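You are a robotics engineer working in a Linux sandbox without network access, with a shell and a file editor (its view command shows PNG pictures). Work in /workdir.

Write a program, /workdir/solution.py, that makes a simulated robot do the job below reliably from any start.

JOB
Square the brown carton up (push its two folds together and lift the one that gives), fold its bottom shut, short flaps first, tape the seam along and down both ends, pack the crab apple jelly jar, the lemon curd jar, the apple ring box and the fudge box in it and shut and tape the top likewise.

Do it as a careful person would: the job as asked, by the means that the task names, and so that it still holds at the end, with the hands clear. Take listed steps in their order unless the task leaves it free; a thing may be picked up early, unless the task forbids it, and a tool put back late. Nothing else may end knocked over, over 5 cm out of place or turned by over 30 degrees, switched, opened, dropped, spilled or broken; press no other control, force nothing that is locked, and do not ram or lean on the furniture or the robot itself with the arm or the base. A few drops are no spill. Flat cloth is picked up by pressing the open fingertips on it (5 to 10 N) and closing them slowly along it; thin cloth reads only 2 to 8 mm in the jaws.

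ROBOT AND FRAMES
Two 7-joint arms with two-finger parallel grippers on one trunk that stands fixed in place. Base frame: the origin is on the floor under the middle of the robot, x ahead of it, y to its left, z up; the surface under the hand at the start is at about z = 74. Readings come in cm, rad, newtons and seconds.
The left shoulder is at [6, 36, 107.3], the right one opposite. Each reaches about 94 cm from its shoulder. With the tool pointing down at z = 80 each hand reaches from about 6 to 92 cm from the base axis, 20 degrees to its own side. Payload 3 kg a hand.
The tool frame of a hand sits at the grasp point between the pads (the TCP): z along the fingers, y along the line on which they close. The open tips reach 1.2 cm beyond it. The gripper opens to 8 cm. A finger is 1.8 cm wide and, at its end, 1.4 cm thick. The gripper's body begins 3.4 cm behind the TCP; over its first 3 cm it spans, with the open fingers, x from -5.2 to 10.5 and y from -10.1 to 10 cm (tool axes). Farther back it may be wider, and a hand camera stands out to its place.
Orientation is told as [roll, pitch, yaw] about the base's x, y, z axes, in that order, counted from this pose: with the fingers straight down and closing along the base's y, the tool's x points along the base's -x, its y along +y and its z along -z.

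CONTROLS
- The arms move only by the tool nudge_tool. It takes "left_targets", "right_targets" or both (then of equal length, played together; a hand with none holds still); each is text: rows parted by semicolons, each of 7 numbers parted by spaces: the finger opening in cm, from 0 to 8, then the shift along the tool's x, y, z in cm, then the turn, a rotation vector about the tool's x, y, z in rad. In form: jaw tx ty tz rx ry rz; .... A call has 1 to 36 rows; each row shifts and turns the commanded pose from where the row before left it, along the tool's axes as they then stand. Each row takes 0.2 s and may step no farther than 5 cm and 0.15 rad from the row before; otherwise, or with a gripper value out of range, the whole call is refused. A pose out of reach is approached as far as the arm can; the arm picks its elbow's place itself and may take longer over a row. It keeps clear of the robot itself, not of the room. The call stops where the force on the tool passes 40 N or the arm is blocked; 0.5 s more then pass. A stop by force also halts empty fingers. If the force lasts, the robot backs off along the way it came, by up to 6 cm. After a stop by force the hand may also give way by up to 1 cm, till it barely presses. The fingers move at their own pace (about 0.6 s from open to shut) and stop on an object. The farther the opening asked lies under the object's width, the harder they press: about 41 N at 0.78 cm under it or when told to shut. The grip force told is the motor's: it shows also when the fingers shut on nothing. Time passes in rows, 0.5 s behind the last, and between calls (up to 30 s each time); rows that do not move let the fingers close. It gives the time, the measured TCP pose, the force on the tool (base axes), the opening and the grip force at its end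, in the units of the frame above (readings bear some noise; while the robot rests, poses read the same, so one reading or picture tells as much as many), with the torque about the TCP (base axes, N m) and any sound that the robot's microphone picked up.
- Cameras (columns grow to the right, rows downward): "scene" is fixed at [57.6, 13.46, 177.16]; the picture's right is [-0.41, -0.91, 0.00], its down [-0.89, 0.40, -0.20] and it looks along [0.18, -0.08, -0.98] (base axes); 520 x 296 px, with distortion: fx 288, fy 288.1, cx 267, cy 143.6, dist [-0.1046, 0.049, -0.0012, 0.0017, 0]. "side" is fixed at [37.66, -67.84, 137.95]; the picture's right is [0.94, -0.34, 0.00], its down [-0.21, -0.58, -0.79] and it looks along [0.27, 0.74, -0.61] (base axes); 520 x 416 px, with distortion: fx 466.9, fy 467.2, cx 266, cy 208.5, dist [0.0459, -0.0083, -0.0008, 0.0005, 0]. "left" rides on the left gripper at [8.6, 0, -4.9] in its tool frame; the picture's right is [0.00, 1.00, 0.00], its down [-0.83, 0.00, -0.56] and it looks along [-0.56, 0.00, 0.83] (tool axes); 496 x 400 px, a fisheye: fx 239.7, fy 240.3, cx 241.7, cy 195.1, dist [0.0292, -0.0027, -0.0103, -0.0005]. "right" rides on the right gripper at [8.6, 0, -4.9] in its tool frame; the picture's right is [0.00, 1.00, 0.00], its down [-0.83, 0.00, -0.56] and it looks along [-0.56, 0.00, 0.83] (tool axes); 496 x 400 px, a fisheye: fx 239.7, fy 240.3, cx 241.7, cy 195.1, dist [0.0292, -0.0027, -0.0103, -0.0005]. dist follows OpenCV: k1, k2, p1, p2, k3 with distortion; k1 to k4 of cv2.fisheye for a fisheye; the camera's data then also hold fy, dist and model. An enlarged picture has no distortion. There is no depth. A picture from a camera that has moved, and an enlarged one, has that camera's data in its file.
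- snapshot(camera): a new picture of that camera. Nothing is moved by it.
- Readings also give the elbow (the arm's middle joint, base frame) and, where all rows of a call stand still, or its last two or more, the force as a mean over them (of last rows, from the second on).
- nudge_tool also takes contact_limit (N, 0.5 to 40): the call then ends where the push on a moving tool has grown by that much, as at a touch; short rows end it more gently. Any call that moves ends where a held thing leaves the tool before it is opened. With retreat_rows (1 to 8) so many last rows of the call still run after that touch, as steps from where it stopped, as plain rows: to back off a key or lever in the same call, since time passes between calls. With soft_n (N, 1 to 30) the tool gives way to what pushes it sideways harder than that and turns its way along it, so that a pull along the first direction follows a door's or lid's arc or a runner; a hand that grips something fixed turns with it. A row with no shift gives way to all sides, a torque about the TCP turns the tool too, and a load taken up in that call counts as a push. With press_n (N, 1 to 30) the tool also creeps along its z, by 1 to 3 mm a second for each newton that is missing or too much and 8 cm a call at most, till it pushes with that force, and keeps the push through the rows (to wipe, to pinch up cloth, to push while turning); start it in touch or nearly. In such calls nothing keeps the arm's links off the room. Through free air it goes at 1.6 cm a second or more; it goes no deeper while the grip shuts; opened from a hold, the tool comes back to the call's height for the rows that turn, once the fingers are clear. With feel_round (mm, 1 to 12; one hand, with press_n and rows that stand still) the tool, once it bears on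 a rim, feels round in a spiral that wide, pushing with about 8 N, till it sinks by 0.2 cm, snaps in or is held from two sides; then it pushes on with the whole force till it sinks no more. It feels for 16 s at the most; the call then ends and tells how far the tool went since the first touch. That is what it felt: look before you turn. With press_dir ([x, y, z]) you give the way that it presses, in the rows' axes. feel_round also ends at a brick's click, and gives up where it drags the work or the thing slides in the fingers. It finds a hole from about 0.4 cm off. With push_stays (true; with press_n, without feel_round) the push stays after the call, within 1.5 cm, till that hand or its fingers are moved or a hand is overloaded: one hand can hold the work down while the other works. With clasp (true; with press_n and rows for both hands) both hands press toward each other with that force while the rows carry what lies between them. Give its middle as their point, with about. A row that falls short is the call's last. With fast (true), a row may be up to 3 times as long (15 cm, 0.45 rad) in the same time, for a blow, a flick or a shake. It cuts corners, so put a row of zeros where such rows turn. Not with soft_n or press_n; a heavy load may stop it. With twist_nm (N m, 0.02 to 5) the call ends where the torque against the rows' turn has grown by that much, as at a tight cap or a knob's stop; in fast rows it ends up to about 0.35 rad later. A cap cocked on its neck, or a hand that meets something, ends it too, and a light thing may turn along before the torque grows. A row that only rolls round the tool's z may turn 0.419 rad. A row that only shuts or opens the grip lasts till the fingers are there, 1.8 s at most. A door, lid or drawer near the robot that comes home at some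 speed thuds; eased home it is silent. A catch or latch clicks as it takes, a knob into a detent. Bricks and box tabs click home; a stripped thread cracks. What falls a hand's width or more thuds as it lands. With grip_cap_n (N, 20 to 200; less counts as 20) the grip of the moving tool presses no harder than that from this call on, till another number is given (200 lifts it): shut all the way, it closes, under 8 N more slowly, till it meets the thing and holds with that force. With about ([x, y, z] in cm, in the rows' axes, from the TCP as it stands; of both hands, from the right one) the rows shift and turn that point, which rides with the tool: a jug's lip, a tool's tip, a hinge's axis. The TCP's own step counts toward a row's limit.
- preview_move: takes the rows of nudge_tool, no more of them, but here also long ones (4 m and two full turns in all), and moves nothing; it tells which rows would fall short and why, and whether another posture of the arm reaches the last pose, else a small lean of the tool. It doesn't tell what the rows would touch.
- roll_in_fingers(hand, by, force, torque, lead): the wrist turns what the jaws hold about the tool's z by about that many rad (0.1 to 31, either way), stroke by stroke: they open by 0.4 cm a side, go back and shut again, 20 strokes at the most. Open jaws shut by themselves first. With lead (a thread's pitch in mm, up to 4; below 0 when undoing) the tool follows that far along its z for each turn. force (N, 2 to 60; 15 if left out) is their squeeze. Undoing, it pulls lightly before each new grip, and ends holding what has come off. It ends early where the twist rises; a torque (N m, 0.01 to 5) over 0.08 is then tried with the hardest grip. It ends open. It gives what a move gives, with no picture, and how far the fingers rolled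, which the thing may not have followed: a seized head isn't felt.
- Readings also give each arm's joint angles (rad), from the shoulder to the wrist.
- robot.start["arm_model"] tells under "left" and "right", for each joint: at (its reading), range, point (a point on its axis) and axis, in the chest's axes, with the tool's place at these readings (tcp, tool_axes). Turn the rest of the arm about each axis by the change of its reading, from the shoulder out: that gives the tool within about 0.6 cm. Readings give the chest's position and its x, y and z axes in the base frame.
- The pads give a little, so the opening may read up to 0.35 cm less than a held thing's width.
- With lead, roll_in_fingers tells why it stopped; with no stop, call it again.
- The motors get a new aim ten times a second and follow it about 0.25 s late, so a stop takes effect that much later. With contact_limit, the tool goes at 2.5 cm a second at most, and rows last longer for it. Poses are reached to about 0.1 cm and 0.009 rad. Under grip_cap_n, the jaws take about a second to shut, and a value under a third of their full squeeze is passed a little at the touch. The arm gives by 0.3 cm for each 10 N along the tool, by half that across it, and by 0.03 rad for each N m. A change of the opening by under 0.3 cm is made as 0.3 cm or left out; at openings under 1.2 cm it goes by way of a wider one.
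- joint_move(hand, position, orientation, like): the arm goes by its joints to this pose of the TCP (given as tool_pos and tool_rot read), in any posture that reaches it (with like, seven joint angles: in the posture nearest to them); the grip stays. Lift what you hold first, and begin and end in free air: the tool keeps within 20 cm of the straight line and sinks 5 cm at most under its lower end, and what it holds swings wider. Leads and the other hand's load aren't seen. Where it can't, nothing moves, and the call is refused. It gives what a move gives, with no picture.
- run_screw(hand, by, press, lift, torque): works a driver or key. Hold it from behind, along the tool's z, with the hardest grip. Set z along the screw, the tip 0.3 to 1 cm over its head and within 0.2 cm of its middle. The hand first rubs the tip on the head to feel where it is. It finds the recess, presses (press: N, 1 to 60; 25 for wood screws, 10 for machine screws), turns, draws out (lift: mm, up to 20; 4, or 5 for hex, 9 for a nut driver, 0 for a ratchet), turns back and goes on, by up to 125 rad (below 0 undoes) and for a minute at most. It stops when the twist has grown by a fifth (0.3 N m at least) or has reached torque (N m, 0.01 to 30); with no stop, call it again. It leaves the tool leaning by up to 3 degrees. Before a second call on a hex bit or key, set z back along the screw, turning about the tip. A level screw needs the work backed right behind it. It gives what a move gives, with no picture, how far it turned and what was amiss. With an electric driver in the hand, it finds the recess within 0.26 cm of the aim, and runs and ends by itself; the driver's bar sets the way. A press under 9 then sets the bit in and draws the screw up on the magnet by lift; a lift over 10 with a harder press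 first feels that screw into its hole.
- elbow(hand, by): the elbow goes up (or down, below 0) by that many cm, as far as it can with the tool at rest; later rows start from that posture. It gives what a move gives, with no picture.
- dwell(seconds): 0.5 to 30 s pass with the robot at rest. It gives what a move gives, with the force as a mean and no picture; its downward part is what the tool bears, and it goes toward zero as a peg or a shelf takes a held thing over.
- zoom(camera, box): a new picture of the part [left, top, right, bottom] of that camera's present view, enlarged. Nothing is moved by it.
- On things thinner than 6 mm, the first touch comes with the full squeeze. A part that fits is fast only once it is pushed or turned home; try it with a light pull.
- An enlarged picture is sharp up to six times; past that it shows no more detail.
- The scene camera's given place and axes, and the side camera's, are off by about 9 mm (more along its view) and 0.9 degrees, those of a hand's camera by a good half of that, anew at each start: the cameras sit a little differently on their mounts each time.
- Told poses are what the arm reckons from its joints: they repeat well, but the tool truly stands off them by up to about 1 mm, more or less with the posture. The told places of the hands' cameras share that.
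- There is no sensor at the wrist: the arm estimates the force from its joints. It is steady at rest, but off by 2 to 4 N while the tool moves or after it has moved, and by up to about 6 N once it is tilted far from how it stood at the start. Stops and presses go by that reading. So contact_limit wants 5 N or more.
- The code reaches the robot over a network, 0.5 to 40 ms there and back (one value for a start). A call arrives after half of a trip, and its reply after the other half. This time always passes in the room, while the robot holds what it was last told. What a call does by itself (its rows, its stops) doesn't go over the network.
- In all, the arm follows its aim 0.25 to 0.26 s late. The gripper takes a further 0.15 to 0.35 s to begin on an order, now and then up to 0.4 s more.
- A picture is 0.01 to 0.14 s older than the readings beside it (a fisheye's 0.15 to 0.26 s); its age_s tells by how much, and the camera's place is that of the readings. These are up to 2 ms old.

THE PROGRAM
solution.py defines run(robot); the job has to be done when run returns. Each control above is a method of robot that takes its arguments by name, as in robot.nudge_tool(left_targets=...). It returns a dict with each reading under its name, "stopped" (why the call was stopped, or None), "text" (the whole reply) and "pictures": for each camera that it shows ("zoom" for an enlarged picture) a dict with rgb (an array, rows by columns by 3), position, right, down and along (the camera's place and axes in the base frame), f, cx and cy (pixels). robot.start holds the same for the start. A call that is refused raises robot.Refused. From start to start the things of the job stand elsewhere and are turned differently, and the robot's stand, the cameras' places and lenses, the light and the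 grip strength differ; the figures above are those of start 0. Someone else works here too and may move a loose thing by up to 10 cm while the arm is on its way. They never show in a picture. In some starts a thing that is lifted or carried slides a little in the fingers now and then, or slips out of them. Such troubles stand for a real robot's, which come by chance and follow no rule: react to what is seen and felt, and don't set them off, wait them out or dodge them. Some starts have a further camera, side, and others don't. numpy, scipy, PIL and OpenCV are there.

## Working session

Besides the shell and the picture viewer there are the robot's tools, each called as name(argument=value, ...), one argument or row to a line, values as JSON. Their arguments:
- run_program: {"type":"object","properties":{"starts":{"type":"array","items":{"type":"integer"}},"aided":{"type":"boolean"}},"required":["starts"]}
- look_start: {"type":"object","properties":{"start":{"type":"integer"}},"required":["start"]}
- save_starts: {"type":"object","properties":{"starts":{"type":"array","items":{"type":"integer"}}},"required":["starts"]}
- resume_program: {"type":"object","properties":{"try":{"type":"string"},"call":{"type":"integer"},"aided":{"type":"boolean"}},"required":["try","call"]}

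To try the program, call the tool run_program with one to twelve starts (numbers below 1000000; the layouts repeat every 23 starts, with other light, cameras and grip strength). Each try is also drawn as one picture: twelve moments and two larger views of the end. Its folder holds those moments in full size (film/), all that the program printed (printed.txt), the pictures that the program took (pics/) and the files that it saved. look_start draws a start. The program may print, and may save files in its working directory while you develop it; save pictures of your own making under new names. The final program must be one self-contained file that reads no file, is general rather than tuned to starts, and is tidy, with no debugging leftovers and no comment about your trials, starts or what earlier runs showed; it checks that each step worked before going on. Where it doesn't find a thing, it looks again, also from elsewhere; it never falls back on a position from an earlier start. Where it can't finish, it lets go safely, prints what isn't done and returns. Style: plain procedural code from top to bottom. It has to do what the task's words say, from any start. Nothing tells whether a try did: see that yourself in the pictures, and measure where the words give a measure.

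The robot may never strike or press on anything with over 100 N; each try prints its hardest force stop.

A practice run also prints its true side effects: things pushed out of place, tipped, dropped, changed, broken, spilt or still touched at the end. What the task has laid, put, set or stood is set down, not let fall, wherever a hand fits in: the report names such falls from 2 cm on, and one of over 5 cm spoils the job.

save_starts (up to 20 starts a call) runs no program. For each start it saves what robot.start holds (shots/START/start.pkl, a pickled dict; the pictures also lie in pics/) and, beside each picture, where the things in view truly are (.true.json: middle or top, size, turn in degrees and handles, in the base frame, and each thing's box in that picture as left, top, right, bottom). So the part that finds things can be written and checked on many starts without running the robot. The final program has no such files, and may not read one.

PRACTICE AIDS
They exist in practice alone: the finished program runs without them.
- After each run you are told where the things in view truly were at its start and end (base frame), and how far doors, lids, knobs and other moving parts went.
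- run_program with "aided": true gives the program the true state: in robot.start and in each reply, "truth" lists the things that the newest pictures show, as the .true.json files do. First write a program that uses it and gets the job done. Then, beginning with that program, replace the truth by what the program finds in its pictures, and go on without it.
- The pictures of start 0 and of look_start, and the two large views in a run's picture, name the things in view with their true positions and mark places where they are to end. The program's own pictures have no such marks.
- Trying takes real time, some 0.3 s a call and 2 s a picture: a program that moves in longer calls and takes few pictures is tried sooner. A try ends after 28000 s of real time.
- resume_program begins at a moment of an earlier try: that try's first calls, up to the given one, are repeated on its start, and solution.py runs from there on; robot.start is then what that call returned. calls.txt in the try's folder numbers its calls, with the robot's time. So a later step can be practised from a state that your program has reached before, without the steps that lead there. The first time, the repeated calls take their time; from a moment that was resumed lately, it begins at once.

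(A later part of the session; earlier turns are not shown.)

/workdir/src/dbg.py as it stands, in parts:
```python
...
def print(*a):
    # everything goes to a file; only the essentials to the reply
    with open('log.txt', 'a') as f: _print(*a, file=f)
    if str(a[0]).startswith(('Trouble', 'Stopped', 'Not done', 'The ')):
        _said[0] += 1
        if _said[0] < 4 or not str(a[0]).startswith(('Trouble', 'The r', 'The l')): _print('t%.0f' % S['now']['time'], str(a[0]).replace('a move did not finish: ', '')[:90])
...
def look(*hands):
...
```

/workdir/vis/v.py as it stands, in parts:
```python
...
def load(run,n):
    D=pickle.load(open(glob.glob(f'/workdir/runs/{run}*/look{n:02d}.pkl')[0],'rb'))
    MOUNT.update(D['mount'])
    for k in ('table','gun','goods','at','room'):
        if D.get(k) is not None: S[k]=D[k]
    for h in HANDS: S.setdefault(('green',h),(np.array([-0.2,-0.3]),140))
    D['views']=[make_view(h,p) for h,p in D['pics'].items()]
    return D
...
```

```bash
cd /workdir; sed -n 400,760p src/c_steps.py; cat src/main.py src/t13.py
```

```text
    side = SIDE[hand]
    start, along = min(q[6 - side], 40), 2.0 if side > 0 else 0.0
    travel({hand: on_long_edge(q, hinge, side, start, 2.0, along)}, hinge + FLAP + 5, jaw=4)
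    go(hand, *[on_long_edge(q, hinge, side, angle, -0.1, along) for angle in np.arange(start, 43, 2)],
       *[on_long_face(q, hinge, side, angle, np.interp(angle, [50, 90], [6.3, 4.2]), np.interp(angle, [60, 90], [0, -0.55]), along)
         for angle in range(50, 91, 4)], step=0.6)


def fold_longs(q, hinge):
    """One hand holds both short flaps down until the first long flap lies on them."""
    def hold(z):
        r = rot(heading(q[2]), 12) @ down(q[2] + 90)
        return at(q, 0, -3.1, hinge + z + FINGER * sin(12)) - TIP * r[:, 2], r

    rest()
    travel({'right': hold(5.5)}, hinge + FLAP + 5, jaw=8)
    go('right', hold(-0.15), step=0.6)
    log('held')
    fold_long('left', q, hinge)
    log('left long')
    go('right', hold(2), hold(9), step=1.5)
    fold_long('right', q, hinge)
    wait(10)
    log('right long')
    follow({h: [shifted(h, 7 * UP)] for h in HANDS}, step=1.0)


def shut(q, hinge):
    """Fold the upper flaps in, the short ones first. They spring back part of the way until they are taped."""
    for _ in tries('the flaps do not stay folded', 6):
        if min(q[4], q[6]) < 45:
            attempt(fold_shorts, q, hinge, 120 if hinge == ON_FLAPS else 108)
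            q = see_again(hinge, with_flaps(q, shorts=60), q)
        else:
            attempt(fold_longs, q, hinge)
            q = see_again(hinge, with_flaps(q, 88, 45), q)
            if min(q[5], q[7]) > 28 and min(q[4], q[6]) > 78:
                return q


def flap_root(place, hinge, long, side):
    """The middle of a flap's hinge, and the yaw in which the flap opens."""
    yaw = place[2] + (90 if long else 0) + (0 if side > 0 else 180)
    return at([*place[:2], yaw], (SHORT if long else LONG) / 2, 0, hinge if long else hinge - STEP), yaw


def inside_flap(place, long, side, angle, off=0.0):
    """A fingertip on the inner face of a flap that is opened outward by an angle."""
    root, yaw = flap_root(place, ON_BASE, long, side)
    out = heading(yaw)
    r = rot(np.cross(UP, out), np.interp(angle, [10, 70], [20, 0] if long else [0, -15] if side > 0 else [20, -15])) @ down(yaw + 180)
    normal = UP * sin(angle) - out * cos(angle)
    return root + 5.5 * (out * sin(angle) + UP * cos(angle)) + (off + FINGER * abs(r[:, 0] @ normal)) * normal - TIP * r[:, 2], r


def splay(q, long):
    def hands(side, angle):
        return inside_flap(q, long, side, angle)

    travel({h: inside_flap(q, long, SIDE[h], 0, 1.2) for h in HANDS}, ON_BASE + FLAP + 4, jaw=4)
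    both(hands, np.arange(0, 126, 5), step=0.8)
    wait(3)
    both(hands, np.arange(125, 50, -10), step=1.2)
    follow({h: [shifted(h, 7 * UP)] for h in HANDS})


def outside_flap(place, long, side, angle, off=0.0):
    """The side of the shut fingers against the edge of a flap that hangs outward, or their tip on its outer face."""
    root, yaw = flap_root(place, ON_BASE, long, side)
    out, along = heading(yaw), heading(yaw + 90)
    lean = np.interp(angle, [-35, 25], [0, 35 if long else 12])
    swing = np.interp(angle, [-50, -10], [15, 0]) * np.sign(along @ (root - shoulder('left' if side > 0 else 'right')))
    r = rot(along, lean) @ rot(out, swing) @ down(yaw + 180)
    radial, normal = UP * cos(angle) - out * sin(angle), UP * sin(angle) + out * cos(angle)
    sunk = r[:, 2] if angle + lean < 0 else -radial
    return root + FLAP * radial + CARD * normal + 1.7 * sunk + (FINGER + off) * r[:, 0] - TIP * r[:, 2], r


def raise_flaps(q, long):
    def hands(side, angle):
        return outside_flap(q, long, side, angle)

    start, most = min(q[4 + long], q[6 + long]), 14 if long else 12
    travel({h: outside_flap(q, long, SIDE[h], start, 1.2) for h in HANDS}, ON_BASE + FLAP + 4, jaw=0)
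    both(hands, np.linspace(start, most, 21), step=0.8)
    both(hands, np.linspace(most, -25, 5), step=1.2)
    follow({h: [shifted(h, 5 * UP)] for h in HANDS})


def open_top(q):
    """Bend the top flaps far out, since the hands are wider than the carton."""
    for _ in tries('the top flaps do not stay open'):
        for long in (0, 1):
            if max(q[4 + long], q[6 + long]) > -55:
                attempt(splay, q, long)
        q = see_again(ON_BASE, with_flaps(q, -71, -71), q)
        if max(q[4:]) < -55:
            return q


def raise_top(q):
    for _ in tries('the top flaps do not stay up'):
        for long in (0, 1):
            if min(q[4 + long], q[6 + long]) < -22:
                attempt(raise_flaps, q, long)
        q = see_again(ON_BASE, with_flaps(q, -11, -11), q)
        if min(q[4:]) > -22:
            return q


# ---------------------------------------------------------------- the tape

GUN_IN_HAND = np.array([[cos(GUN_TILT), 0, sin(GUN_TILT)], [0, -1, 0], [sin(GUN_TILT), 0, -cos(GUN_TILT)]])
EDGE = 1.1                  # the carton's top edges are as good as rounded by so much
STRAIGHT, BOW = LONG / 2 + CARD - EDGE, (ROLLER + EDGE) * math.pi / 2     # the roller's way to an edge, and round it
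TAIL = 5.3                  # how far the tape goes down the ends
GAP_PER_TWIST = 0.035       # each degree by which the handle twists in the grip parts the fingers by so much

# The handle's lean along that way. The roller is drawn over the near edge and led over the far one: pushed end-on, it jams.
LEANS = ((-14.5, -12.5, -11.2, -9.75, 2.5, 8.3, 10.6, 12.0, 13.4), (-16, -8, 12, 38, 38, -20, -20, 20, 58))
PUSHES = ((2.5, 6.0, 9.6, 10.4, 12.6, 13.6), (11, 9, 9, 4, 4, 16))


def gun_grip(place, lift):
    return at(place, GRIP_AT[0], 0, GUN_AXIS + GRIP_AT[2] + lift), rot(UP, place[2]) @ GUN_IN_HAND.T


def see_gun():
    """Look at the gun from close by."""
    for _ in tries('the tape gun is not where it was seen', 5):
        if GUN in S['fallen']:
            raise Failed('the tape gun does not lie on its plate')
        travel({'left': gun_grip(S['at'][GUN], 20)}, 26, jaw=6)
        place = locate(GUN, look('left'))
        if math.dist(gun_grip(place, 20)[0], pose('left')[0]) < 3 and GUN not in S['fallen']:
            return place


def take_gun(place):
    """Grip the handle. The gun's home is where it is first taken, whether or not it slips out later."""
    go('left', gun_grip(place, 6))
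    S['put_back']['left'] = gun_grip(S.setdefault('gun home', place), 0)
    S['fallen'].add(GUN)
    approach({'left': [gun_grip(place, 0)]})
    go('left', jaw=0, grip_cap_n=200)
    if abs(gap('left') - HANDLE) > 0.25:
        go('left', jaw=6)
        raise Failed('the handle is not between the fingers')
    S['roller'], S['gun gap'] = ROLLER_AT - GRIP_AT, gap('left')


def end_grip(hand, gun, q, hinge):
    """The hand's pose on the end of a fallen gun's handle, and its distance from the carton."""
    def room(r):
        points = (end + HAND @ r.T - at(q, 0, 0, 0)) @ np.transpose(footing(q)[1])
        return (abs(points) - [LONG / 2, SHORT / 2, top_of(q, hinge)]).max(axis=1).min()

    origin, (x, y, z) = gun_frame(gun)
    end, jaws = origin + END_AT * x, y if abs(y[2]) < 0.8 else z
    easy = heading(bearing(end - shoulder(hand)) - 57 * SIDE[hand])
    r = max((frame(jaws[2] * jaws - UP, side * jaws) for side in (1, -1)), key=lambda r: min(room(r), 2.5) - 0.3 * r[:, 0] @ easy)
    return end, r, room(r)


def right_gun(hand, gun, p, r, place, height):
    """Lift a fallen gun by its handle's end, so that it swings down between the fingers, and lay it on its plate at a place.

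    If it can only be gripped across the other way, it is first stood on its roll with the handle up."""
    def laying(angle, behind):
        lean = np.interp(angle, [20, 70], [0, 50])
        spot = at(place, END_AT - behind + 1.25 * HANG * (1 - cos(angle)), 0, HANG * sin(angle) + GUN_AXIS * cos(angle))
        return within_reach(hand, spot, frame(sin(lean) * heading(place[2]) - cos(lean) * UP, sides.sum() * heading(place[2] + 90)))

    sides, upright = gun_frame(gun)[1][1:] @ r[:, 1], down(lean_and_yaw(hand, p, r)[1])
    last = 0 if abs(sides[0]) > 0.5 else 38
    travel({hand: (p - 7 * r[:, 2], r)}, 32, jaw=6)
    approach({hand: [(p, r)]})
    go(hand, jaw=0, grip_cap_n=20)
    log('end grip')
    if not holds(hand):
        raise Failed('the handle is not between the fingers')
    S['put_back'][hand] = laying(70, 5)
    go(hand, within_reach(hand, at([*p[:2], 0], 0, 0, height + HANG), upright), step=1.5)
    glog('hanging', place, 0)
    travel({hand: laying(80, 5)}, height + HANG, step=2.5, turn=0.1)
    glog('tilted', place, 0)
    go(hand, *[laying(angle, 5) for angle in np.linspace(80, last, 12)], laying(last, 0), step=1.5)
    glog('laid', place, 0)
    go(hand, jaw=6)
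    go(hand, shifted(hand, 12 * UP))
    S['at'][GUN] = place


def fetch_gun(home, hinge):
    """Find a gun that may have fallen and bring it a step nearer home. The right hand passes it to the left; the carton makes way."""
    last = S['at'][GUN]
    gun = locate(GUN, look_at('left' if last[1] > -20 else 'right', last, 38))
    if gun_frame(gun)[1][2, 2] > 0.97 and gun[3] < 4.5 and near(gun, home, 10, 25):
        S['at'][GUN] = gun[:3]
        S['fallen'].remove(GUN)
    elif math.dist(gun[:2], last[:2]) < 12:
        q = see_again(hinge, S['carton'], with_flaps(S['carton'], 90, 90))
        hand = min(HANDS, key=lambda h: max(1.0, stretch(h, *end_grip(h, gun, q, hinge)[:2])))
        p, r, room = end_grip(hand, gun, q, hinge)
        print('fetch', hand, 'room %.1f stretch %.1f' % (room, stretch(hand, p, r)))
        if stretch(hand, p, r) > 2:
            raise Failed('the tape gun is out of reach')
        aside = station('roll') + [0, -4 if p[1] > q[1] and hand == 'left' else 23, 0]
        rest()
        if (room < 1.5 or hand == 'right') and not near(q, aside, 3, 10):
            drag(q, aside, hinge + 0.45, 9)
            see_again(hinge, [*aside, *q[3:]], q)
        elif hand == 'left':
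            right_gun(hand, gun, p, r, home, 4 + (top_of(q, hinge) if min(p[1], gun[1] + 15 * sin(gun[2])) < q[1] + 12 else 6))
        else:
            right_gun(hand, gun, p, r, station('roll') + [-5, -5, -100], 4 + max(gun[3], 6))


def return_gun(hinge):
    """Put the gun back, from wherever it may have fallen."""
    home = S.get('gun home', S['at'][GUN])
    for _ in tries('the tape gun cannot be put back', 12):
        if holds('left') and attempt(put_back, 'left', hinge + 12):
            S['at'][GUN] = home
            S['fallen'].discard(GUN)
        attempt(put_back, 'right')
        rest('right')
        if holds('left'):
            continue
        if GUN in S['fallen']:
            attempt(fetch_gun, home, hinge)
        elif near(see_gun(), home, 2.5, 12):
            return S.pop('gun home', None)
        else:
            attempt(take_gun, S['at'][GUN])


def gun_pose(place, roller, lean, push):
    """The hand's pose with the roller at a point and the handle leaning ahead, set off so that the roller pushes with a force."""
    ahead = heading(place[2])
    x, y = -UP * cos(lean) - ahead * sin(lean), UP * sin(lean) - ahead * cos(lean)
    gun = np.column_stack([x, y, np.cross(x, y)])
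    arm, r = gun @ S['roller'], gun @ GUN_IN_HAND.T
    give = 0.025 * push + 0.015 * r[:, 2] * (r[:, 2] @ push) + 0.0003 * np.cross(np.cross(arm, push), arm)
    return roller - arm + give, r


def on_seam(place, hinge, s, push, off=0.0, lean=None):
    """The gun with its roller s cm along the seam from the middle, round the edges and down the ends."""
    bend = np.clip((abs(s) - STRAIGHT) / BOW, 0, 1) * 90
    normal = np.sign(s) * heading(place[2]) * sin(bend) + UP * cos(bend)
    inside = at(place, np.clip(s, -STRAIGHT, STRAIGHT), 0, hinge + CARD - 0.05 - EDGE - max(0.0, abs(s) - STRAIGHT - BOW))
    return gun_pose(place, inside + (EDGE + ROLLER + off) * normal, lean or np.interp(s, *LEANS), -push * normal)


def touch_down(q, hinge, s, lean):
    """Lower the roller until it bears on the flaps, which tells how far it stands out of the hand."""
    go('left', on_seam(q, hinge, s, 0, 1.0, lean), step=1.0)
    bear_down('left', [on_seam(q, hinge, s, 0, off, lean) for off in np.arange(0.2, -1.5, -0.2)], 6)
    p, r = pose('left')
    roller = p + r @ GUN_IN_HAND @ S['roller']
    S['roller'] = S['roller'] + [(roller[2] - (TABLE + hinge + CARD - 0.05 + ROLLER)) / cos(lean), 0, 0]
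    log('touch %s' % S['roller'])


def hold_down(q, hinge):
    """The right hand holds both long flaps down at the near end."""
    def holder(z):
        r = rot(heading(q[2] + 90), -20) @ down(q[2])
        return at(q, -8.5, 0, hinge + z) - r @ [FINGER, 0, TIP], r

    travel({'right': holder(8)}, hinge + FLAP + 4, jaw=8)
    go('right', holder(1.5), step=0.6)
    go('right', jaw=4.5)
    go('right', holder(0.05), step=0.5)
    log('holder')


def tack(q, hinge):
    """A short piece of tape in the far half keeps the long flaps down, which frees the hand that holds them."""
    touch_down(q, hinge, 3, 20)
    go('left', *[on_seam(q, hinge, s, 12, lean=np.interp(s, [3, 5], [20, 35])) for s in np.arange(3.5, 7.6, 0.5)], turn=0.05)
    log('tack')
    go('left', shifted('left', 13 * UP), step=1.5)
    go('right', shifted('right', 2 * UP), shifted('right', 8 * UP), step=2)
    log('let go')


def lay_strip(q, hinge):
    """One strip up the near end, along the seam and down the far end, while the other hand steadies the carton."""
    def steady(off):
        return on_long_face(q, hinge, -1, 90, 1.8, off, -2.0, lean=38)

    def roll(first, last):
        way = np.linspace(first, last, round((last - first) * 2.5) + 1)[1:]
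        S['heard'] = ''
        go('left', *[on_seam(q, hinge, s, np.interp(s, *PUSHES)) for s in way], turn=0.05)
        return 'snap' not in S['heard']

    end = STRAIGHT + BOW - EDGE + TAIL
    travel({'right': steady(2)}, hinge + 8, jaw=8)
    bear_down('right', [steady(off) for off in np.arange(-0.4, -1.5, -0.2)], 9)
    log('steady')
    go('left', *[on_seam(q, hinge, s, 0, off, LEANS[1][0]) for s, off in ((-9, 5), (-12, 3), (-end, 2))], step=3, turn=0.1)
    go('left', on_seam(q, hinge, -end, 11), step=0.4)
    glog('near wall', q, hinge)
    roll(-end, 1.2 - end)
    whole = roll(1.2 - end, 12.0)
    glog('corner', q, hinge)
    twist = np.clip((gap('left') - S['gun gap']) / GAP_PER_TWIST, 0, 5)
    S['roller'] = rot(UP, -twist) @ S['roller']
    whole &= roll(12.0, end - 2.2)
    roll(end - 2.2, end)
    glog('far %.1f' % twist, q, hinge)
    go('left', on_seam(q, hinge, end, 6, lean=40), turn=0.04)
    glog('cut', q, hinge)
    S['whole'] = whole
    go('left', shifted('left', 3 * heading(q[2])), shifted('left', 3 * heading(q[2]) + 20 * UP), step=2)
    go('right', steady(5), step=2)


def tape(q, hinge):
    rest('left', swing=0.1)
    rest('right')
    take_gun(see_gun())
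    loose = min(q[5], q[7]) < 86
    if loose:
        hold_down(q, hinge)
    go('left', shifted('left', 3 * UP), step=1.0)
    travel({'left': on_seam(q, hinge, 3, 0, 4, 20)}, hinge + 12, step=3.5, turn=0.12)
    if loose:
        tack(q, hinge)
    lay_strip(q, hinge)


def seal(q, hinge):
    S['whole'] = False
    for _ in tries('the tape does not run along the seam and down both ends', 6):
        if not near(q, station('work'), 2.5, 8):
            attempt(drag, q, station('work'), hinge + 0.45, 9)
            q = see_again(hinge, [*station('work'), *q[3:]], q)
        attempt(tape, q, hinge)
        returned = attempt(return_gun, hinge)
        rest('left')
        q = see_again(hinge, with_flaps(S['carton'], 90, 90), S['carton'])
        if S['whole'] and min(q[4:]) > 80 and is_taped(S['views'], q, hinge):
            return q
        if not returned:
            raise Failed('the tape gun is not at hand')
        if min(q[5], q[7]) < 28:
            q = shut(q, hinge)


# ---------------------------------------------------------------- the job

def run(robot):
    setup(robot)
    to_do = ['square the carton up', 'fold its bottom shut', 'tape its bottom', *('pack the ' + name for name in GOODS),
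             'fold its top shut', 'tape its top']
    try:
        q = survey()
        clear_table(q)
        q = square_up(q)
        to_do.pop(0)
        q = shut(stand_up(q), ON_FLAPS)
        to_do.pop(0)
        q = seal(q, ON_FLAPS)
        to_do.pop(0)
        q = open_top(turn_over(q))
        for name in GOODS:
            q = pack(name, q)
            to_do.pop(0)
        q = shut(raise_top(q), ON_BASE)
        to_do.pop(0)
        seal(q, ON_BASE)
        to_do.pop(0)
    except Failed as trouble:
        print('Stopped: %s.' % trouble)
        back_off()
        for hand in HANDS:
            attempt(put_back, hand)
    attempt(rest)
    print('Not done: %s.' % ', '.join(to_do) if to_do else 'The carton is packed and taped.')

def glog(tag, q, hinge):
    g = _note_truth(S['robot'].snapshot(camera='left')).get('red tape gun')
    print(tag, g and gun_text(true_gun(g)), 'TCP', np.round(pose('left')[0] - TABLE * UP, 1).tolist(), 'g%.2f' % gap('left'), heard())

def run(robot):
    setup(robot); D = restore('072_start130', 14)
    hinge, q, home = ON_FLAPS, np.array([67.8, -0.7, 35.0, -2.6, 87.3, 51.5, 88.2, 52.0]), S['at'][GUN]
    S['roller'], S['carton'], S['put_back']['left'] = ROLLER_AT - GRIP_AT, q, gun_grip(home, 0)
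    S['fallen'].add(GUN)
    for n, part in enumerate(PARTS):
        try:
            S['gun home'] = home; q = S['carton']
            if not holds('left'):
                if not near(q, station('work'), 4, 12):
                    attempt(drag, q, station('work'), hinge + 0.45, 9); q = see_again(hinge, [*station('work'), *q[3:]], q)
                rest('left', swing=0.1); rest('right'); take_gun(see_gun()); go('left', shifted('left', 3 * UP), step=1.0)
            go('left', (np.array([*S['cmd']['left'][0][:2], TABLE + hinge + 12]), S['cmd']['left'][1]))
            go('left', *arc('left', on_seam(q, hinge, 3, 0, 4 if n == 0 else 9, 20), 20)[:round(part * 20)], step=3.5, turn=0.12)
            go('left', jaw=6); wait(1.5); back_off()
            print('==== drop', n, part); ALL.clear()
            return_gun(hinge)
        except Failed as e:
            print('Stopped', e); break
PARTS = (0.7, 0.35, 0.6, 0.45, 0.25, 0.8, 0.5, 0.9)
```

```bash
cd /workdir; ls runs/075_start130 runs/075_start130/film | head -80; cat src/dbg.py; sed -n 1,30p runs/075_start130/log.txt | cut -c1-200
```

```text
runs/075_start130:
calls.txt
film
film.png
joints.txt
log.txt
look01.pkl
look02.pkl
look03.pkl
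look04.pkl
look05.pkl
look06.pkl
look07.pkl
look08.pkl
look09.pkl
look10.pkl
look100.pkl
look101.pkl
look102.pkl
look103.pkl
look104.pkl
look105.pkl
look106.pkl
look11.pkl
look12.pkl
look13.pkl
look14.pkl
look15.pkl
look16.pkl
look17.pkl
look18.pkl
look19.pkl
look20.pkl
look21.pkl
look22.pkl
look23.pkl
look24.pkl
look25.pkl
look26.pkl
look27.pkl
look28.pkl
look29.pkl
look30.pkl
look31.pkl
look32.pkl
look33.pkl
look34.pkl
look35.pkl
look36.pkl
look37.pkl
look38.pkl
look39.pkl
look40.pkl
look41.pkl
look42.pkl
look43.pkl
look44.pkl
look45.pkl
look46.pkl
look47.pkl
look48.pkl
look49.pkl
look50.pkl
look51.pkl
look52.pkl
look53.pkl
look54.pkl
look55.pkl
look56.pkl
look57.pkl
look58.pkl
look59.pkl
look60.pkl
look61.pkl
look62.pkl
look63.pkl
look64.pkl
look65.pkl
look66.pkl
look67.pkl
# ---- development only
import pickle, time as _time
from PIL import Image
TRUE = {}; ALL = {}
_print = print
def print(*a):
    # everything goes to a file; only the essentials to the reply
    with open('log.txt', 'a') as f: _print(*a, file=f)
    if str(a[0]).startswith(('Trouble', 'Stopped', 'Not done', 'The ')):
        _said[0] += 1
        if _said[0] < 4 or not str(a[0]).startswith(('Trouble', 'The r', 'The l')): _print('t%.0f' % S['now']['time'], str(a[0]).replace('a move did not finish: ', '')[:90])
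def _note_truth(r):
    return {t['name'].replace('brown carton ', ''): t for t in r.get('truth', [])}
_n = [0]
_look = look
def look(*hands):
    real = S['robot']; R = {}
    class Spy:
        Refused = real.Refused
        def dwell(s, **k): return real.dwell(**k)
        def snapshot(s, camera): R[camera] = real.snapshot(camera=camera); return R[camera]
    S['robot'] = Spy()
    try: views = _look(*hands)
    finally: S['robot'] = real
    TRUE.clear()
    for r in R.values(): TRUE.update(_note_truth(r))
    ALL.update(TRUE)
    _n[0] += 1
    S['dump'] = dict(pics={h: dict(r['pictures'][h]) for h, r in R.items()}, truth=TRUE, poses={h: pose(h) for h in HANDS}, time=S['now']['time'],
                     mount={h: m.copy() for h, m in MOUNT.items()}, table=S.get('table'), at=S['at'], room=S.get('room'))
    dump()
    return views
def dump(**more):
    S['dump'].update(more); pickle.dump(S['dump'], open('look%02d.pkl' % _n[0], 'wb'))
_said = [0]
_call = call
_new = ['']
def call(control, **k):
    r = _call(control, **k); _new[0] += ' '.join(l for l in r['text'].split('\n') if 'heard' in l).replace('heard: ', ' ')
    import sys
    f, names = sys._getframe(1), []
    while f and f.f_code.co_name != 'run': names.append(f.f_code.co_name); f = f.f_back
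    with open('joints.txt', 'a') as j:
        _print('t%.0f' % r['time'], '<'.join([n for n in names if n not in ('follow', 'go', 'both', 'attempt')][:3]), *['%s %s p%s F%s g%.2f/%.0f' % (h[0], np.round(r[h + '_joint angles'], 2).tolist(), np.round(pose(h)[0], 1).tolist(), np.int32(force(h)).tolist(), gap(h), r[h + '_grip_force']) for h in HANDS], file=j)
    if r['stopped']: print('  stopped t%.0f' % r['time'], r['stopped'])
    return r
def heard():
    h = _new[0]; _new[0] = ''
    return h
def log(tag):
    print(tag, 't%.0f' % S['now']['time'], *['%s F%s d%s g%.2f' % (h[0], np.round(force(h)).astype(int).tolist(), np.round(pose(h)[0] - S['cmd'][h][0], 2).tolist(), gap(h)) for h in HANDS], heard())
def true_lying(T):
    if 'back wall' in T and ('left wall' in T or 'right wall' in T):
        w = T.get('left wall') or T['right wall']
        yaw = 90 + wrap(bearing(T['back wall']['axis']), 180)
        th = 180 - T['back wall']['now']
        c = np.array(T['back wall']['centre']) + SHORT / 2 * cos(th) * heading(yaw)
        return np.array([c[0], c[1], yaw, th])
def true_upright(T, guess, hinge):
    e = 'bottom' if hinge > 12 else 'top'
    N = ['%s %s flap' % (k, e) for k in ('left', 'right', 'front', 'back')]
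    if not all(n in T for n in N[2:]): return None
    f, b = T[N[2]], T[N[3]]
    c = (np.array(f['pivot']) + b['pivot']) / 2
    yaw = guess[2] + wrap(bearing(f['axis']) - guess[2], 180)
    d = np.array(f['pivot']) - c
    q = np.array([c[0], c[1], yaw, wrap(bearing(d) - yaw - 90, 180), *guess[4:]], float)
    for n in N:
        if n in T:
            k = int(round((bearing(np.array(T[n]['pivot']) - c) - yaw) / 90)) % 4
            q[4 + k] = T[n]['now']
    return q
_see, _locate, _calibrate, _find_carton, _is_packed = see, locate, calibrate, find_carton, is_packed
def _compare(tag, q, t, extra='', **more):
    dump(kind=tag, true=t, found=q, **more)
    print('look %d t%.0f' % (_n[0], S['now']['time']), tag, np.round(q, 1).tolist(), 'err', None if t is None else np.round(q - t, 1).tolist(), extra, heard())
_merits = []
def find_carton(*a):
    q, m = _find_carton(*a); _merits.append(round(float(m), 2)); return q, m
def see(*guesses):
    _merits.clear()
    try: q, hinge = _see(*guesses)
    except Failed: print('merits', _merits); raise
    _compare('upright' if hinge else 'lying', q, true_upright(TRUE, q, hinge) if hinge else true_lying(TRUE), str(_merits), guess=guesses[0][0], hinge=hinge)
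    return q, hinge
def locate(name, views):
    q = _locate(name, views); g = TRUE.get('red tape gun' if name == GUN else name)
    if len(q) == 6:
        print('look %d t%.0f fallen gun' % (_n[0], S['now']['time']), gun_text(gun_frame(q)), '| true', ALL.get('red tape gun') and gun_text(true_gun(ALL['red tape gun'])), heard()); return q
    t = g and (np.array([*g['handles'][0][:2], g['yaw']]) if name == GUN else np.array([*g['centre'][:2], q[2] + wrap(g['yaw'] - q[2], 180) * ('box' in name)]))
    _compare('gun' if name == GUN else name, q, t, ('tilt %s z %.1f' % (g['tilt'], g['centre'][2] - TABLE) if g and g.get('tilt') else '') + (' size %s' % (S['size'][name],) if name in S['fallen'] else ''), fallen=name in S['fallen']); return q
def calibrate(views):
    q, found = _calibrate(views)
    print('mount', [np.round(m, 2).tolist() for m in MOUNT.values()], 'merit %.2f' % found, 'table', np.array(S['table']))
    _compare('flat', q, true_lying(TRUE)); return q, found


def restore(run, n):
    import glob
    D = pickle.load(open(glob.glob('/workdir/runs/%s*/look%02d.pkl' % (run, n))[0], 'rb'))
    MOUNT.update(D['mount']); S.update({k: D[k] for k in ('table', 'at', 'room')})
    S['jaw'] = {h: 0.0 if S['now'][h + '_grip_force'] > 10 else min(8.0, round(gap(h), 1)) for h in HANDS}
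    for h in HANDS: S.setdefault(('green', h), (np.array([-0.2, -0.3]), 140))
    return D
def gun_state(q=None, hinge=0):
    g = _note_truth(S['robot'].snapshot(camera='left')).get('red tape gun')
    if not g: return ''
    p, r = pose('left'); G = r @ GUN_IN_HAND
    H = G.T @ (np.array(g['handles'][0]) - p) + GRIP_AT; C = G.T @ (np.array(g['centre']) - p) + GRIP_AT
    d = C - H
    twist, tilt = bearing(d) - 10.8, math.degrees(math.asin(d[2] / np.linalg.norm(d)))
    out = 'H%s twist %.1f tilt %.1f' % (np.round(H, 1).tolist(), twist, tilt)
    if q is not None:
        R = rot(UP, twist) @ rot([0, 1, 0], -tilt)
        w = p + G @ (C + R @ (ROLLER_AT - [9.39, 1.79, 0]) - GRIP_AT) - at(q, 0, 0, hinge)
        out += ' roller %.2f %.2f %.2f' % (w @ heading(q[2]), w @ heading(q[2] + 90), w[2])
    return out
def glog(tag, q, hinge):
    f = force('left')
    (p, r), (pc, rc) = pose('left'), S['cmd']['left']
    w = Rot.from_matrix(r @ rc.T).as_rotvec() / 0.0003; B = np.array([heading(q[2]), heading(q[2] + 90), UP])
    print(tag, 'F', np.round(B @ f).astype(int).tolist(), 'd', np.round(B @ (p - pc), 2).tolist(), 'M', np.round(B @ w).astype(int).tolist(), 'g%.2f' % gap('left'), gun_state(q, hinge) if GUN_STATE else '', heard())
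GUN_STATE = False


def true_gun(g):
    from scipy.optimize import least_squares
    H, C = np.array(g['handles'][0]), np.array(g['centre'])
    half = (g['foot_top_z'][1] - g['foot_top_z'][0]) / 2 if 'foot_top_z' in g else 2.9
    def res(w):
        R = Rot.from_rotvec(w).as_matrix()
        return [*(R @ [9.39, 1.79, 0] - (C - H)), (R[2, 2] - cos(g.get('tilt', 0))) * 5, abs(R[2]) @ [30.7, 12.5, 5.8] / 2 - half, wrap(bearing(R[:, 0]) - g['yaw']) / 20]
    best = min((least_squares(res, r.as_rotvec()) for r in Rot.random(25, random_state=1)), key=lambda o: o.cost)
    return H, Rot.from_rotvec(best.x).as_matrix().T
def gun_text(gun):
    return 'H %s yaw/pitch/roll %s' % (np.round(gun[0] - TABLE * UP, 1).tolist(), np.int32(Rot.from_matrix(gun[1].T).as_euler('ZYX', degrees=True)).tolist())
==== drop 0 0.7
   side [70.3 57.   7.1  2.8 62.6  4.7] 0.26 0.55 -236.25
   side [70.3 57.4 16.3  1.9 65.9 50.5] 0.28 0.6 -374.25
   side [ 70.3  58.5  20.1   1.9  58.1 186.5] 0.28 0.52 -291.0
   side [ 70.5  57.7  26.4   2.6  59.2 239.8] 0.32 0.57 -316.75
   side [68.4 55.6 54.7  5.4 53.2 41.6] 0.39 0.45 6.75
   side [67.6 54.4 50.9  4.5 47.8 75.1] 0.33 0.44 -17.0
   side [ 67.3  58.1  46.6   4.6  53.5 207.4] 0.43 0.39 57.75
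   side [ 67.   57.   50.    6.2  52.3 239.2] 0.35 0.49 30.5
look 6 t381 fallen gun H [67.0, 57.0, 6.2] yaw/pitch/roll [49, 52, -120] | true None  thud thud
   side [69.2 56.2 17.6  4.1 63.9  1.9] 0.32 0.43 -460.0
   side [67.2 56.1 19.   6.7 70.1 83.4] 0.3 0.39 -934.25
   side [ 66.7  59.3  17.    7.   68.3 169.8] 0.33 0.22 -624.75
   side [ 69.4  57.3  24.3   5.3  60.9 276.3] 0.34 0.51 -667.25
   side [68.4 56.9 51.   5.4 57.5 38.9] 0.35 0.57 -3.25
   side [ 67.7  56.2  57.3   2.3  57.6 115.8] 0.3 0.46 -9.75
   side [ 68.3  58.3  51.7   4.8  56.  215.8] 0.41 0.51 61.25
   side [ 68.8  57.9  48.9   4.3  52.6 261.6] 0.41 0.47 66.75
look 12 t412 fallen gun H [68.8, 57.9, 4.3] yaw/pitch/roll [48, 52, -98] | true None 
look 13 t418 upright [67.3, -1.3, 32.8, -1.3, 87.1, 51.5, 87.7, 51.9] err [0.1, 0.0, 0.0, -0.0, -0.9, -1.2, -0.3, -0.7] [0.67, 0.67] 
fetch left room 34.0 stretch 0.0
end grip t433 l F[0, 0, -2] d[-0.05, 0.01, -0.09] g0.00 r F[1, 1, -2] d[0.01, -0.04, 0.0] g7.99 
Trouble: the handle is not between the fingers
   side [ 67.5  59.4 -21.3   8.4  64.5 -24.4] 0.33 0.28 -773.25
   side [ 67.4  62.9 -22.6   6.5  62.9 154.7] 0.28 0.07 -719.5
   side [ 65.9  63.2 -19.2   8.7  63.1 151. ] 0.25 0.01 -651.5
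   side [ 70.8  56.7 -15.2   2.8  63.3 323.1] 0.33 0.51 -448.25
   side [68.2 56.9 53.8  5.7 53.3 48. ] 0.34 0.56 -1.5
   side [67.4 55.9 54.6  8.3 53.9 56.4] 0.37 0.71 4.0
   side [ 68.5  58.4  49.4   4.9  55.9 216.4] 0.33 0.52 37.0
```

View /workdir/runs/075_start130/film.png

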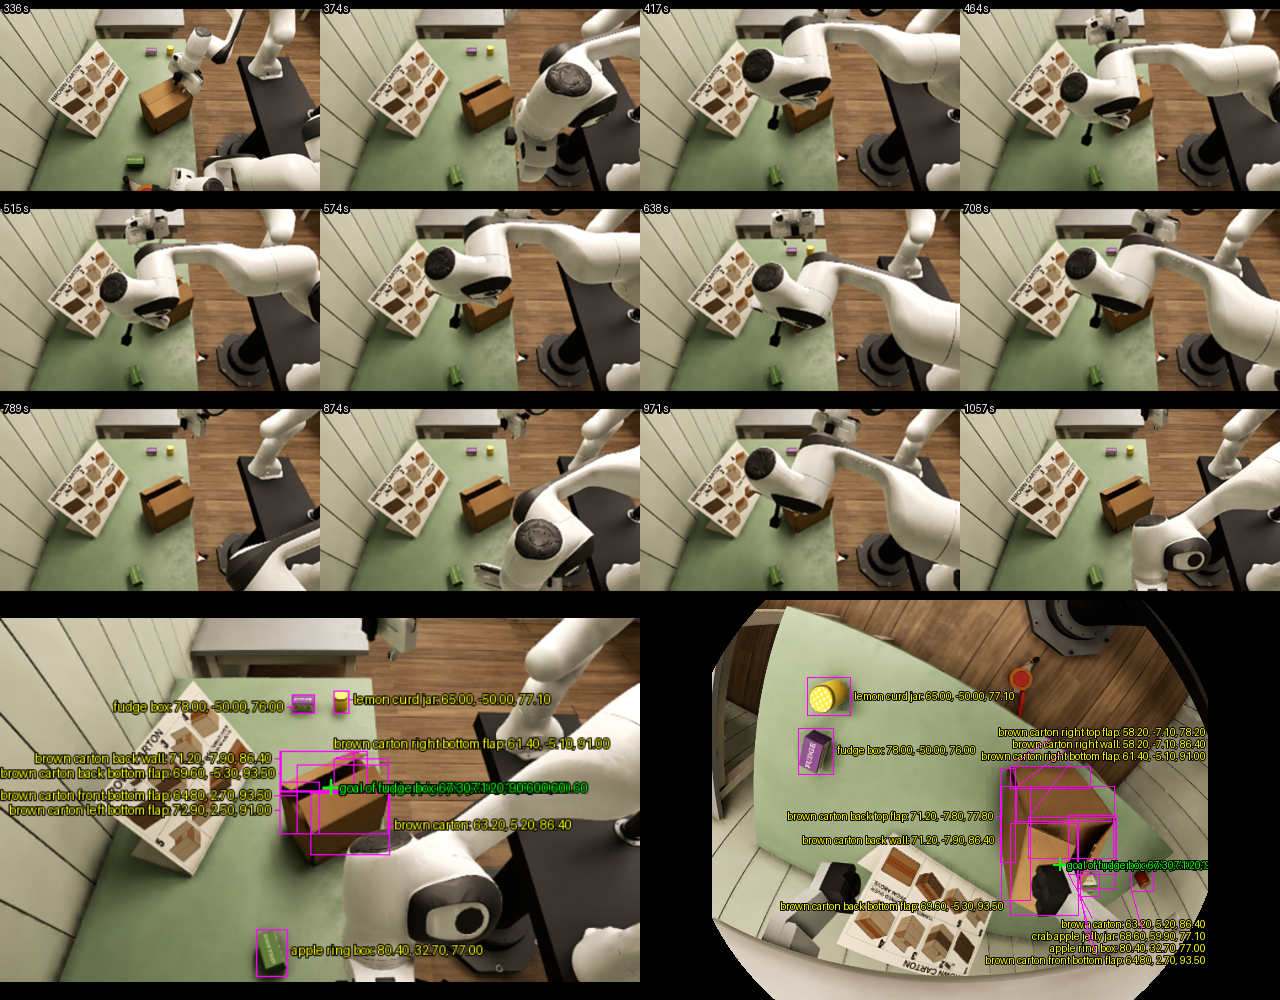

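```bash
cd /workdir; cat vis/t29.py; cat vis/v.py | head -60; grep -h -B4 'fallen gun' runs/073_start130/log.txt runs/074_start130/log.txt | cut -c1-170 | head -60
```

```text
from v import *
exec(open('/workdir/src/dbg.py').read().split('GUN_STATE = False')[1])
ims=[]
quiet='-q' in sys.argv
_p=print
if quiet: print=lambda *a: None
for a in sys.argv[1:]:
    if a=='-q': continue
    run,ns=a.split(':'); Ds=[load(run,int(n)) for n in ns.split(',')]
    views=sum((D['views'] for D in Ds),[]); T={}
    for D in Ds: T.update(D['truth'])
    t0=time.time(); q=find_fallen_gun(views); g=T.get('red tape gun')
    _p(a,'%.1fs'%(time.time()-t0),None if q is None else gun_text(gun_frame(q)),'| true',g and gun_text(true_gun(g)))
    if q is not None:
        v=max(views,key=lambda v: silhouette(v,fallen_gun(q)).sum()); ims.append(draw(v,fallen_gun(q)))
if ims: sheet(ims,4,h=260)
import sys, pickle, json, glob, time
src=''.join(open('/workdir/src/'+f).read() for f in ('a_motion.py','b_vision.py'))
import os
for f in ('b2_find.py','c_steps.py'):
    if os.path.exists('/workdir/src/'+f): src+=open('/workdir/src/'+f).read()
exec(compile(src,'sol','exec'))
from PIL import Image
S['fallen']=set(); S['size']={n:g['size'] for n,g in GOODS.items()}
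np.set_printoptions(precision=2,suppress=True,linewidth=170)
def shot(s):
    st=pickle.load(open(f'/workdir/shots/{s}/start.pkl','rb'))
    T={}
    for f in glob.glob(f'/workdir/shots/{s}/pics/*.true.json'):
        for t in json.load(open(f))['things']: T[t['name'].replace('brown carton ','')]=t
    for h in HANDS: MOUNT[h][:]=0
    return [make_view(h,st['pictures'][h]) for h in HANDS],T
def flat_truth(T):
    if 'back wall' in T and 'left wall' in T:
        b,l=np.array(T['back wall']['centre']),np.array(T['left wall']['centre'])
        yaw=bearing(l-b); return np.array([*((b+l)/2-1.5*heading(yaw))[:2],yaw,2.0])
def draw(view,solids,k=2,crop=True,col=(0,255,255)):
    im=cv2.resize(np.clip(view['rgb'],0,255).astype(np.uint8),None,fx=k,fy=k,interpolation=cv2.INTER_CUBIC)
    if not solids: return im
    c=np.vstack([s.reshape(-1,3) for s in solids]); a,b,t=edge_points(view,solids)
    px=(project(view,c[a]*(1-t)+c[b]*t)+0.5)*k-0.5
    for p in px: cv2.circle(im,tuple(np.int32(p*8)),5,col,-1,cv2.LINE_AA,3)
    if crop and len(px):
        lo=np.maximum(px.min(0)-25,0).astype(int); hi=(px.max(0)+25).astype(int); im=im[lo[1]:hi[1],lo[0]:hi[0]]
    return im
def sheet(ims,cols,name='/tmp/a.png',h=None,labels=None):
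    if h: ims=[cv2.resize(i,(max(1,int(i.shape[1]*h/i.shape[0])),h),interpolation=cv2.INTER_AREA) for i in ims]
    H=max(i.shape[0] for i in ims); W=max(i.shape[1] for i in ims)
    out=np.zeros((H*math.ceil(len(ims)/cols),W*cols,3),np.uint8)
    for n,i in enumerate(ims):
        out[n//cols*H:n//cols*H+i.shape[0],n%cols*W:n%cols*W+i.shape[1]]=i
        if labels: cv2.putText(out,str(labels[n]),(n%cols*W+3,n//cols*H+14),0,0.5,(255,255,0),1)
    Image.fromarray(out).save(name)
def load(run,n):
    D=pickle.load(open(glob.glob(f'/workdir/runs/{run}*/look{n:02d}.pkl')[0],'rb'))
    MOUNT.update(D['mount'])
    for k in ('table','gun','goods','at','room'):
        if D.get(k) is not None: S[k]=D[k]
    for h in HANDS: S.setdefault(('green',h),(np.array([-0.2,-0.3]),140))
    D['views']=[make_view(h,p) for h,p in D['pics'].items()]
    return D
def crop(view,solids,k=2,m=10):
    px=project(view,np.vstack([s.reshape(-1,3) for s in solids])); lo=np.maximum(px.min(0)-m,0).astype(int); hi=(px.max(0)+m).astype(int)
    return cv2.resize(np.clip(view['rgb'][lo[1]:hi[1],lo[0]:hi[0]],0,255).astype(np.uint8),None,fx=k,fy=k,interpolation=cv2.INTER_CUBIC)grep: runs/074_start130/log.txt: No such file or directory
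```

```bash
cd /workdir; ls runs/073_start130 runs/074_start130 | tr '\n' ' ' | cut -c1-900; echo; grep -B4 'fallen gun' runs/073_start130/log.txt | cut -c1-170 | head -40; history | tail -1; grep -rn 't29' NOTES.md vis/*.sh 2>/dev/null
```

```text
runs/073_start130: calls.txt film film.png joints.txt log.txt look01.pkl look02.pkl look03.pkl look04.pkl look05.pkl look06.pkl look07.pkl look08.pkl look09.pkl pics printed.txt solution.py  runs/074_start130: calls.txt film film.png joints.txt look01.pkl look02.pkl look03.pkl pics printed.txt solution.py 
```

```bash
cd /workdir; cat > vis/t30.py <<'E'
import glob,pickle,re,collections
out=collections.defaultdict(list)
for f in sorted(glob.glob('/workdir/runs/0[67]*/look*.pkl')):
    try: D=pickle.load(open(f,'rb'))
    except Exception as e: continue
    g=D['truth'].get('red tape gun')
    if g and g.get('tilt',0)>8 and g['centre'][2]<100:
        held=min(abs(D['poses']['left'][0]-g['handles'][0]).max() for _ in [0])<8
        if not held: out[f.split('/')[-2]].append((int(re.findall(r'look(\d+)',f)[0]),int(g['tilt'])))
for k,v in out.items(): print(k,v[:14])
E
python3 vis/t30.py; cat runs/073_start130/log.txt | cut -c1-200
```

```text
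067_start115 [(40, 90), (41, 90), (42, 90), (43, 90), (44, 90), (45, 90), (46, 90), (47, 90), (49, 90), (50, 90), (51, 90)]
073_start130 [(1, 175), (2, 175), (3, 175), (4, 175), (5, 175), (6, 175)]
drop 0 0.55 look 3 H [55.3, 16.2, 1.9] yaw/pitch/roll [26, -4, 178] [67.0, -1.0, 35.0, -2.0, 89.0, 53.0, 89.0, 53.0]  thud
room 3.9 stretch 0.0
end grip t395 l F[-2, -1, 0] d[-0.11, -0.02, -0.0] g2.21 r F[0, 1, -1] d[0.0, -0.03, 0.01] g7.97 
hanging H [52.1, 14.7, 32.5] yaw/pitch/roll [25, 77, -179] TCP [51.5, 14.3, 37.6] g2.21 
tilted H [83.5, 37.8, 24.0] yaw/pitch/roll [-18, 74, -9] TCP [81.4, 38.2, 29.1] g2.26 
laid H [62.5, 40.9, 2.7] yaw/pitch/roll [-8, -1, 1] TCP [57.1, 41.6, 3.1] g2.21 
```

```bash
cd /workdir/vis; timeout 500 python3 t29.py 073:1,2,3 067_start115:40,41,42 067_start115:43,44,45 072_start130:1,2,3 075:1,2,3 075:4,5,6 2>&1 | cut -c1-200
```

```text
   side [53.5 15.7  3.9  1.7 10.4 39.5] 0.2 0.42 1537.25
   side [ 55.1  16.3  19.7   1.4   2.8 128.9] 0.24 0.5 2120.25
   side [ 55.4  16.2  24.4   1.8  -3.5 176.9] 0.45 0.58 2395.5
   side [ 55.2  16.2  10.5   2.    0.2 289.7] 0.22 0.45 1157.75
073:1,2,3 2.0s H [55.4, 16.2, 1.8] yaw/pitch/roll [24, -3, 176] | true H [55.3, 16.2, 1.9] yaw/pitch/roll [26, -4, 178]
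   side [ 70.7  12.7  89.   16.9  50.5 -84.6] 0.55 0.83 8247.0
   side [70.7 11.9 87.5 16.4 66.3 89.5] 0.39 0.75 7316.0
   side [ 70.7  12.6  88.2  16.8  49.6 270. ] 0.57 0.83 8227.25
   side [ 70.7  12.6  88.2  16.8  49.6 270. ] 0.57 0.83 8227.25
067_start115:40,41,42 1.8s H [70.7, 12.6, 16.8] yaw/pitch/roll [88, 49, -90] | true H [70.7, 12.5, 16.8] yaw/pitch/roll [87, 48, -90]
   side [70.6 12.7 69.8 16.9 70.2 64.1] 0.38 0.76 7434.25
   side [70.9 12.1 80.6 16.3 68.4 78.4] 0.36 0.75 7673.5
   side [ 70.8  12.5  87.9  16.7  49.5 269.7] 0.61 0.85 8312.5
   side [ 70.8  12.5  87.9  16.7  49.5 269.7] 0.61 0.85 8312.5
067_start115:43,44,45 2.1s H [70.8, 12.5, 16.7] yaw/pitch/roll [87, 49, -90] | true H [70.7, 12.5, 16.8] yaw/pitch/roll [87, 48, -90]
   side [61.9 41.9 -8.8  2.2 -1.  -1.3] 0.69 0.89 2814.25
   side [ 62.   42.3 -11.6   2.3  -2.6  89.6] 0.47 0.82 2503.25
   side [ 62.7  42.    3.7   2.2   8.1 137. ] 0.45 0.76 2525.75
   side [ 61.9  41.9  -8.9   2.2  -1.  358.7] 0.69 0.89 2808.5
072_start130:1,2,3 1.9s H [61.9, 41.9, 2.2] yaw/pitch/roll [-8, -1, -1] | true H [61.6, 41.2, 2.9] yaw/pitch/roll [-8, 0, 0]
   side [70.3 57.   7.1  2.8 62.6  4.7] 0.26 0.55 -236.25
   side [70.3 57.4 16.3  1.9 65.9 50.5] 0.28 0.6 -374.25
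   side [ 70.3  58.5  20.1   1.9  58.1 186.5] 0.28 0.52 -291.0
   side [ 70.5  57.7  26.4   2.6  59.2 239.8] 0.32 0.57 -316.75
075:1,2,3 1.0s None | true None
   side [68.4 55.6 54.7  5.4 53.2 41.6] 0.39 0.45 6.75
   side [67.6 54.4 50.9  4.5 47.8 75.1] 0.33 0.44 -17.0
   side [ 67.3  58.1  46.6   4.6  53.5 207.4] 0.43 0.39 57.75
   side [ 67.   57.   50.    6.2  52.3 239.2] 0.35 0.49 30.5
075:4,5,6 1.8s H [67.0, 57.0, 6.2] yaw/pitch/roll [49, 52, -120] | true None
```

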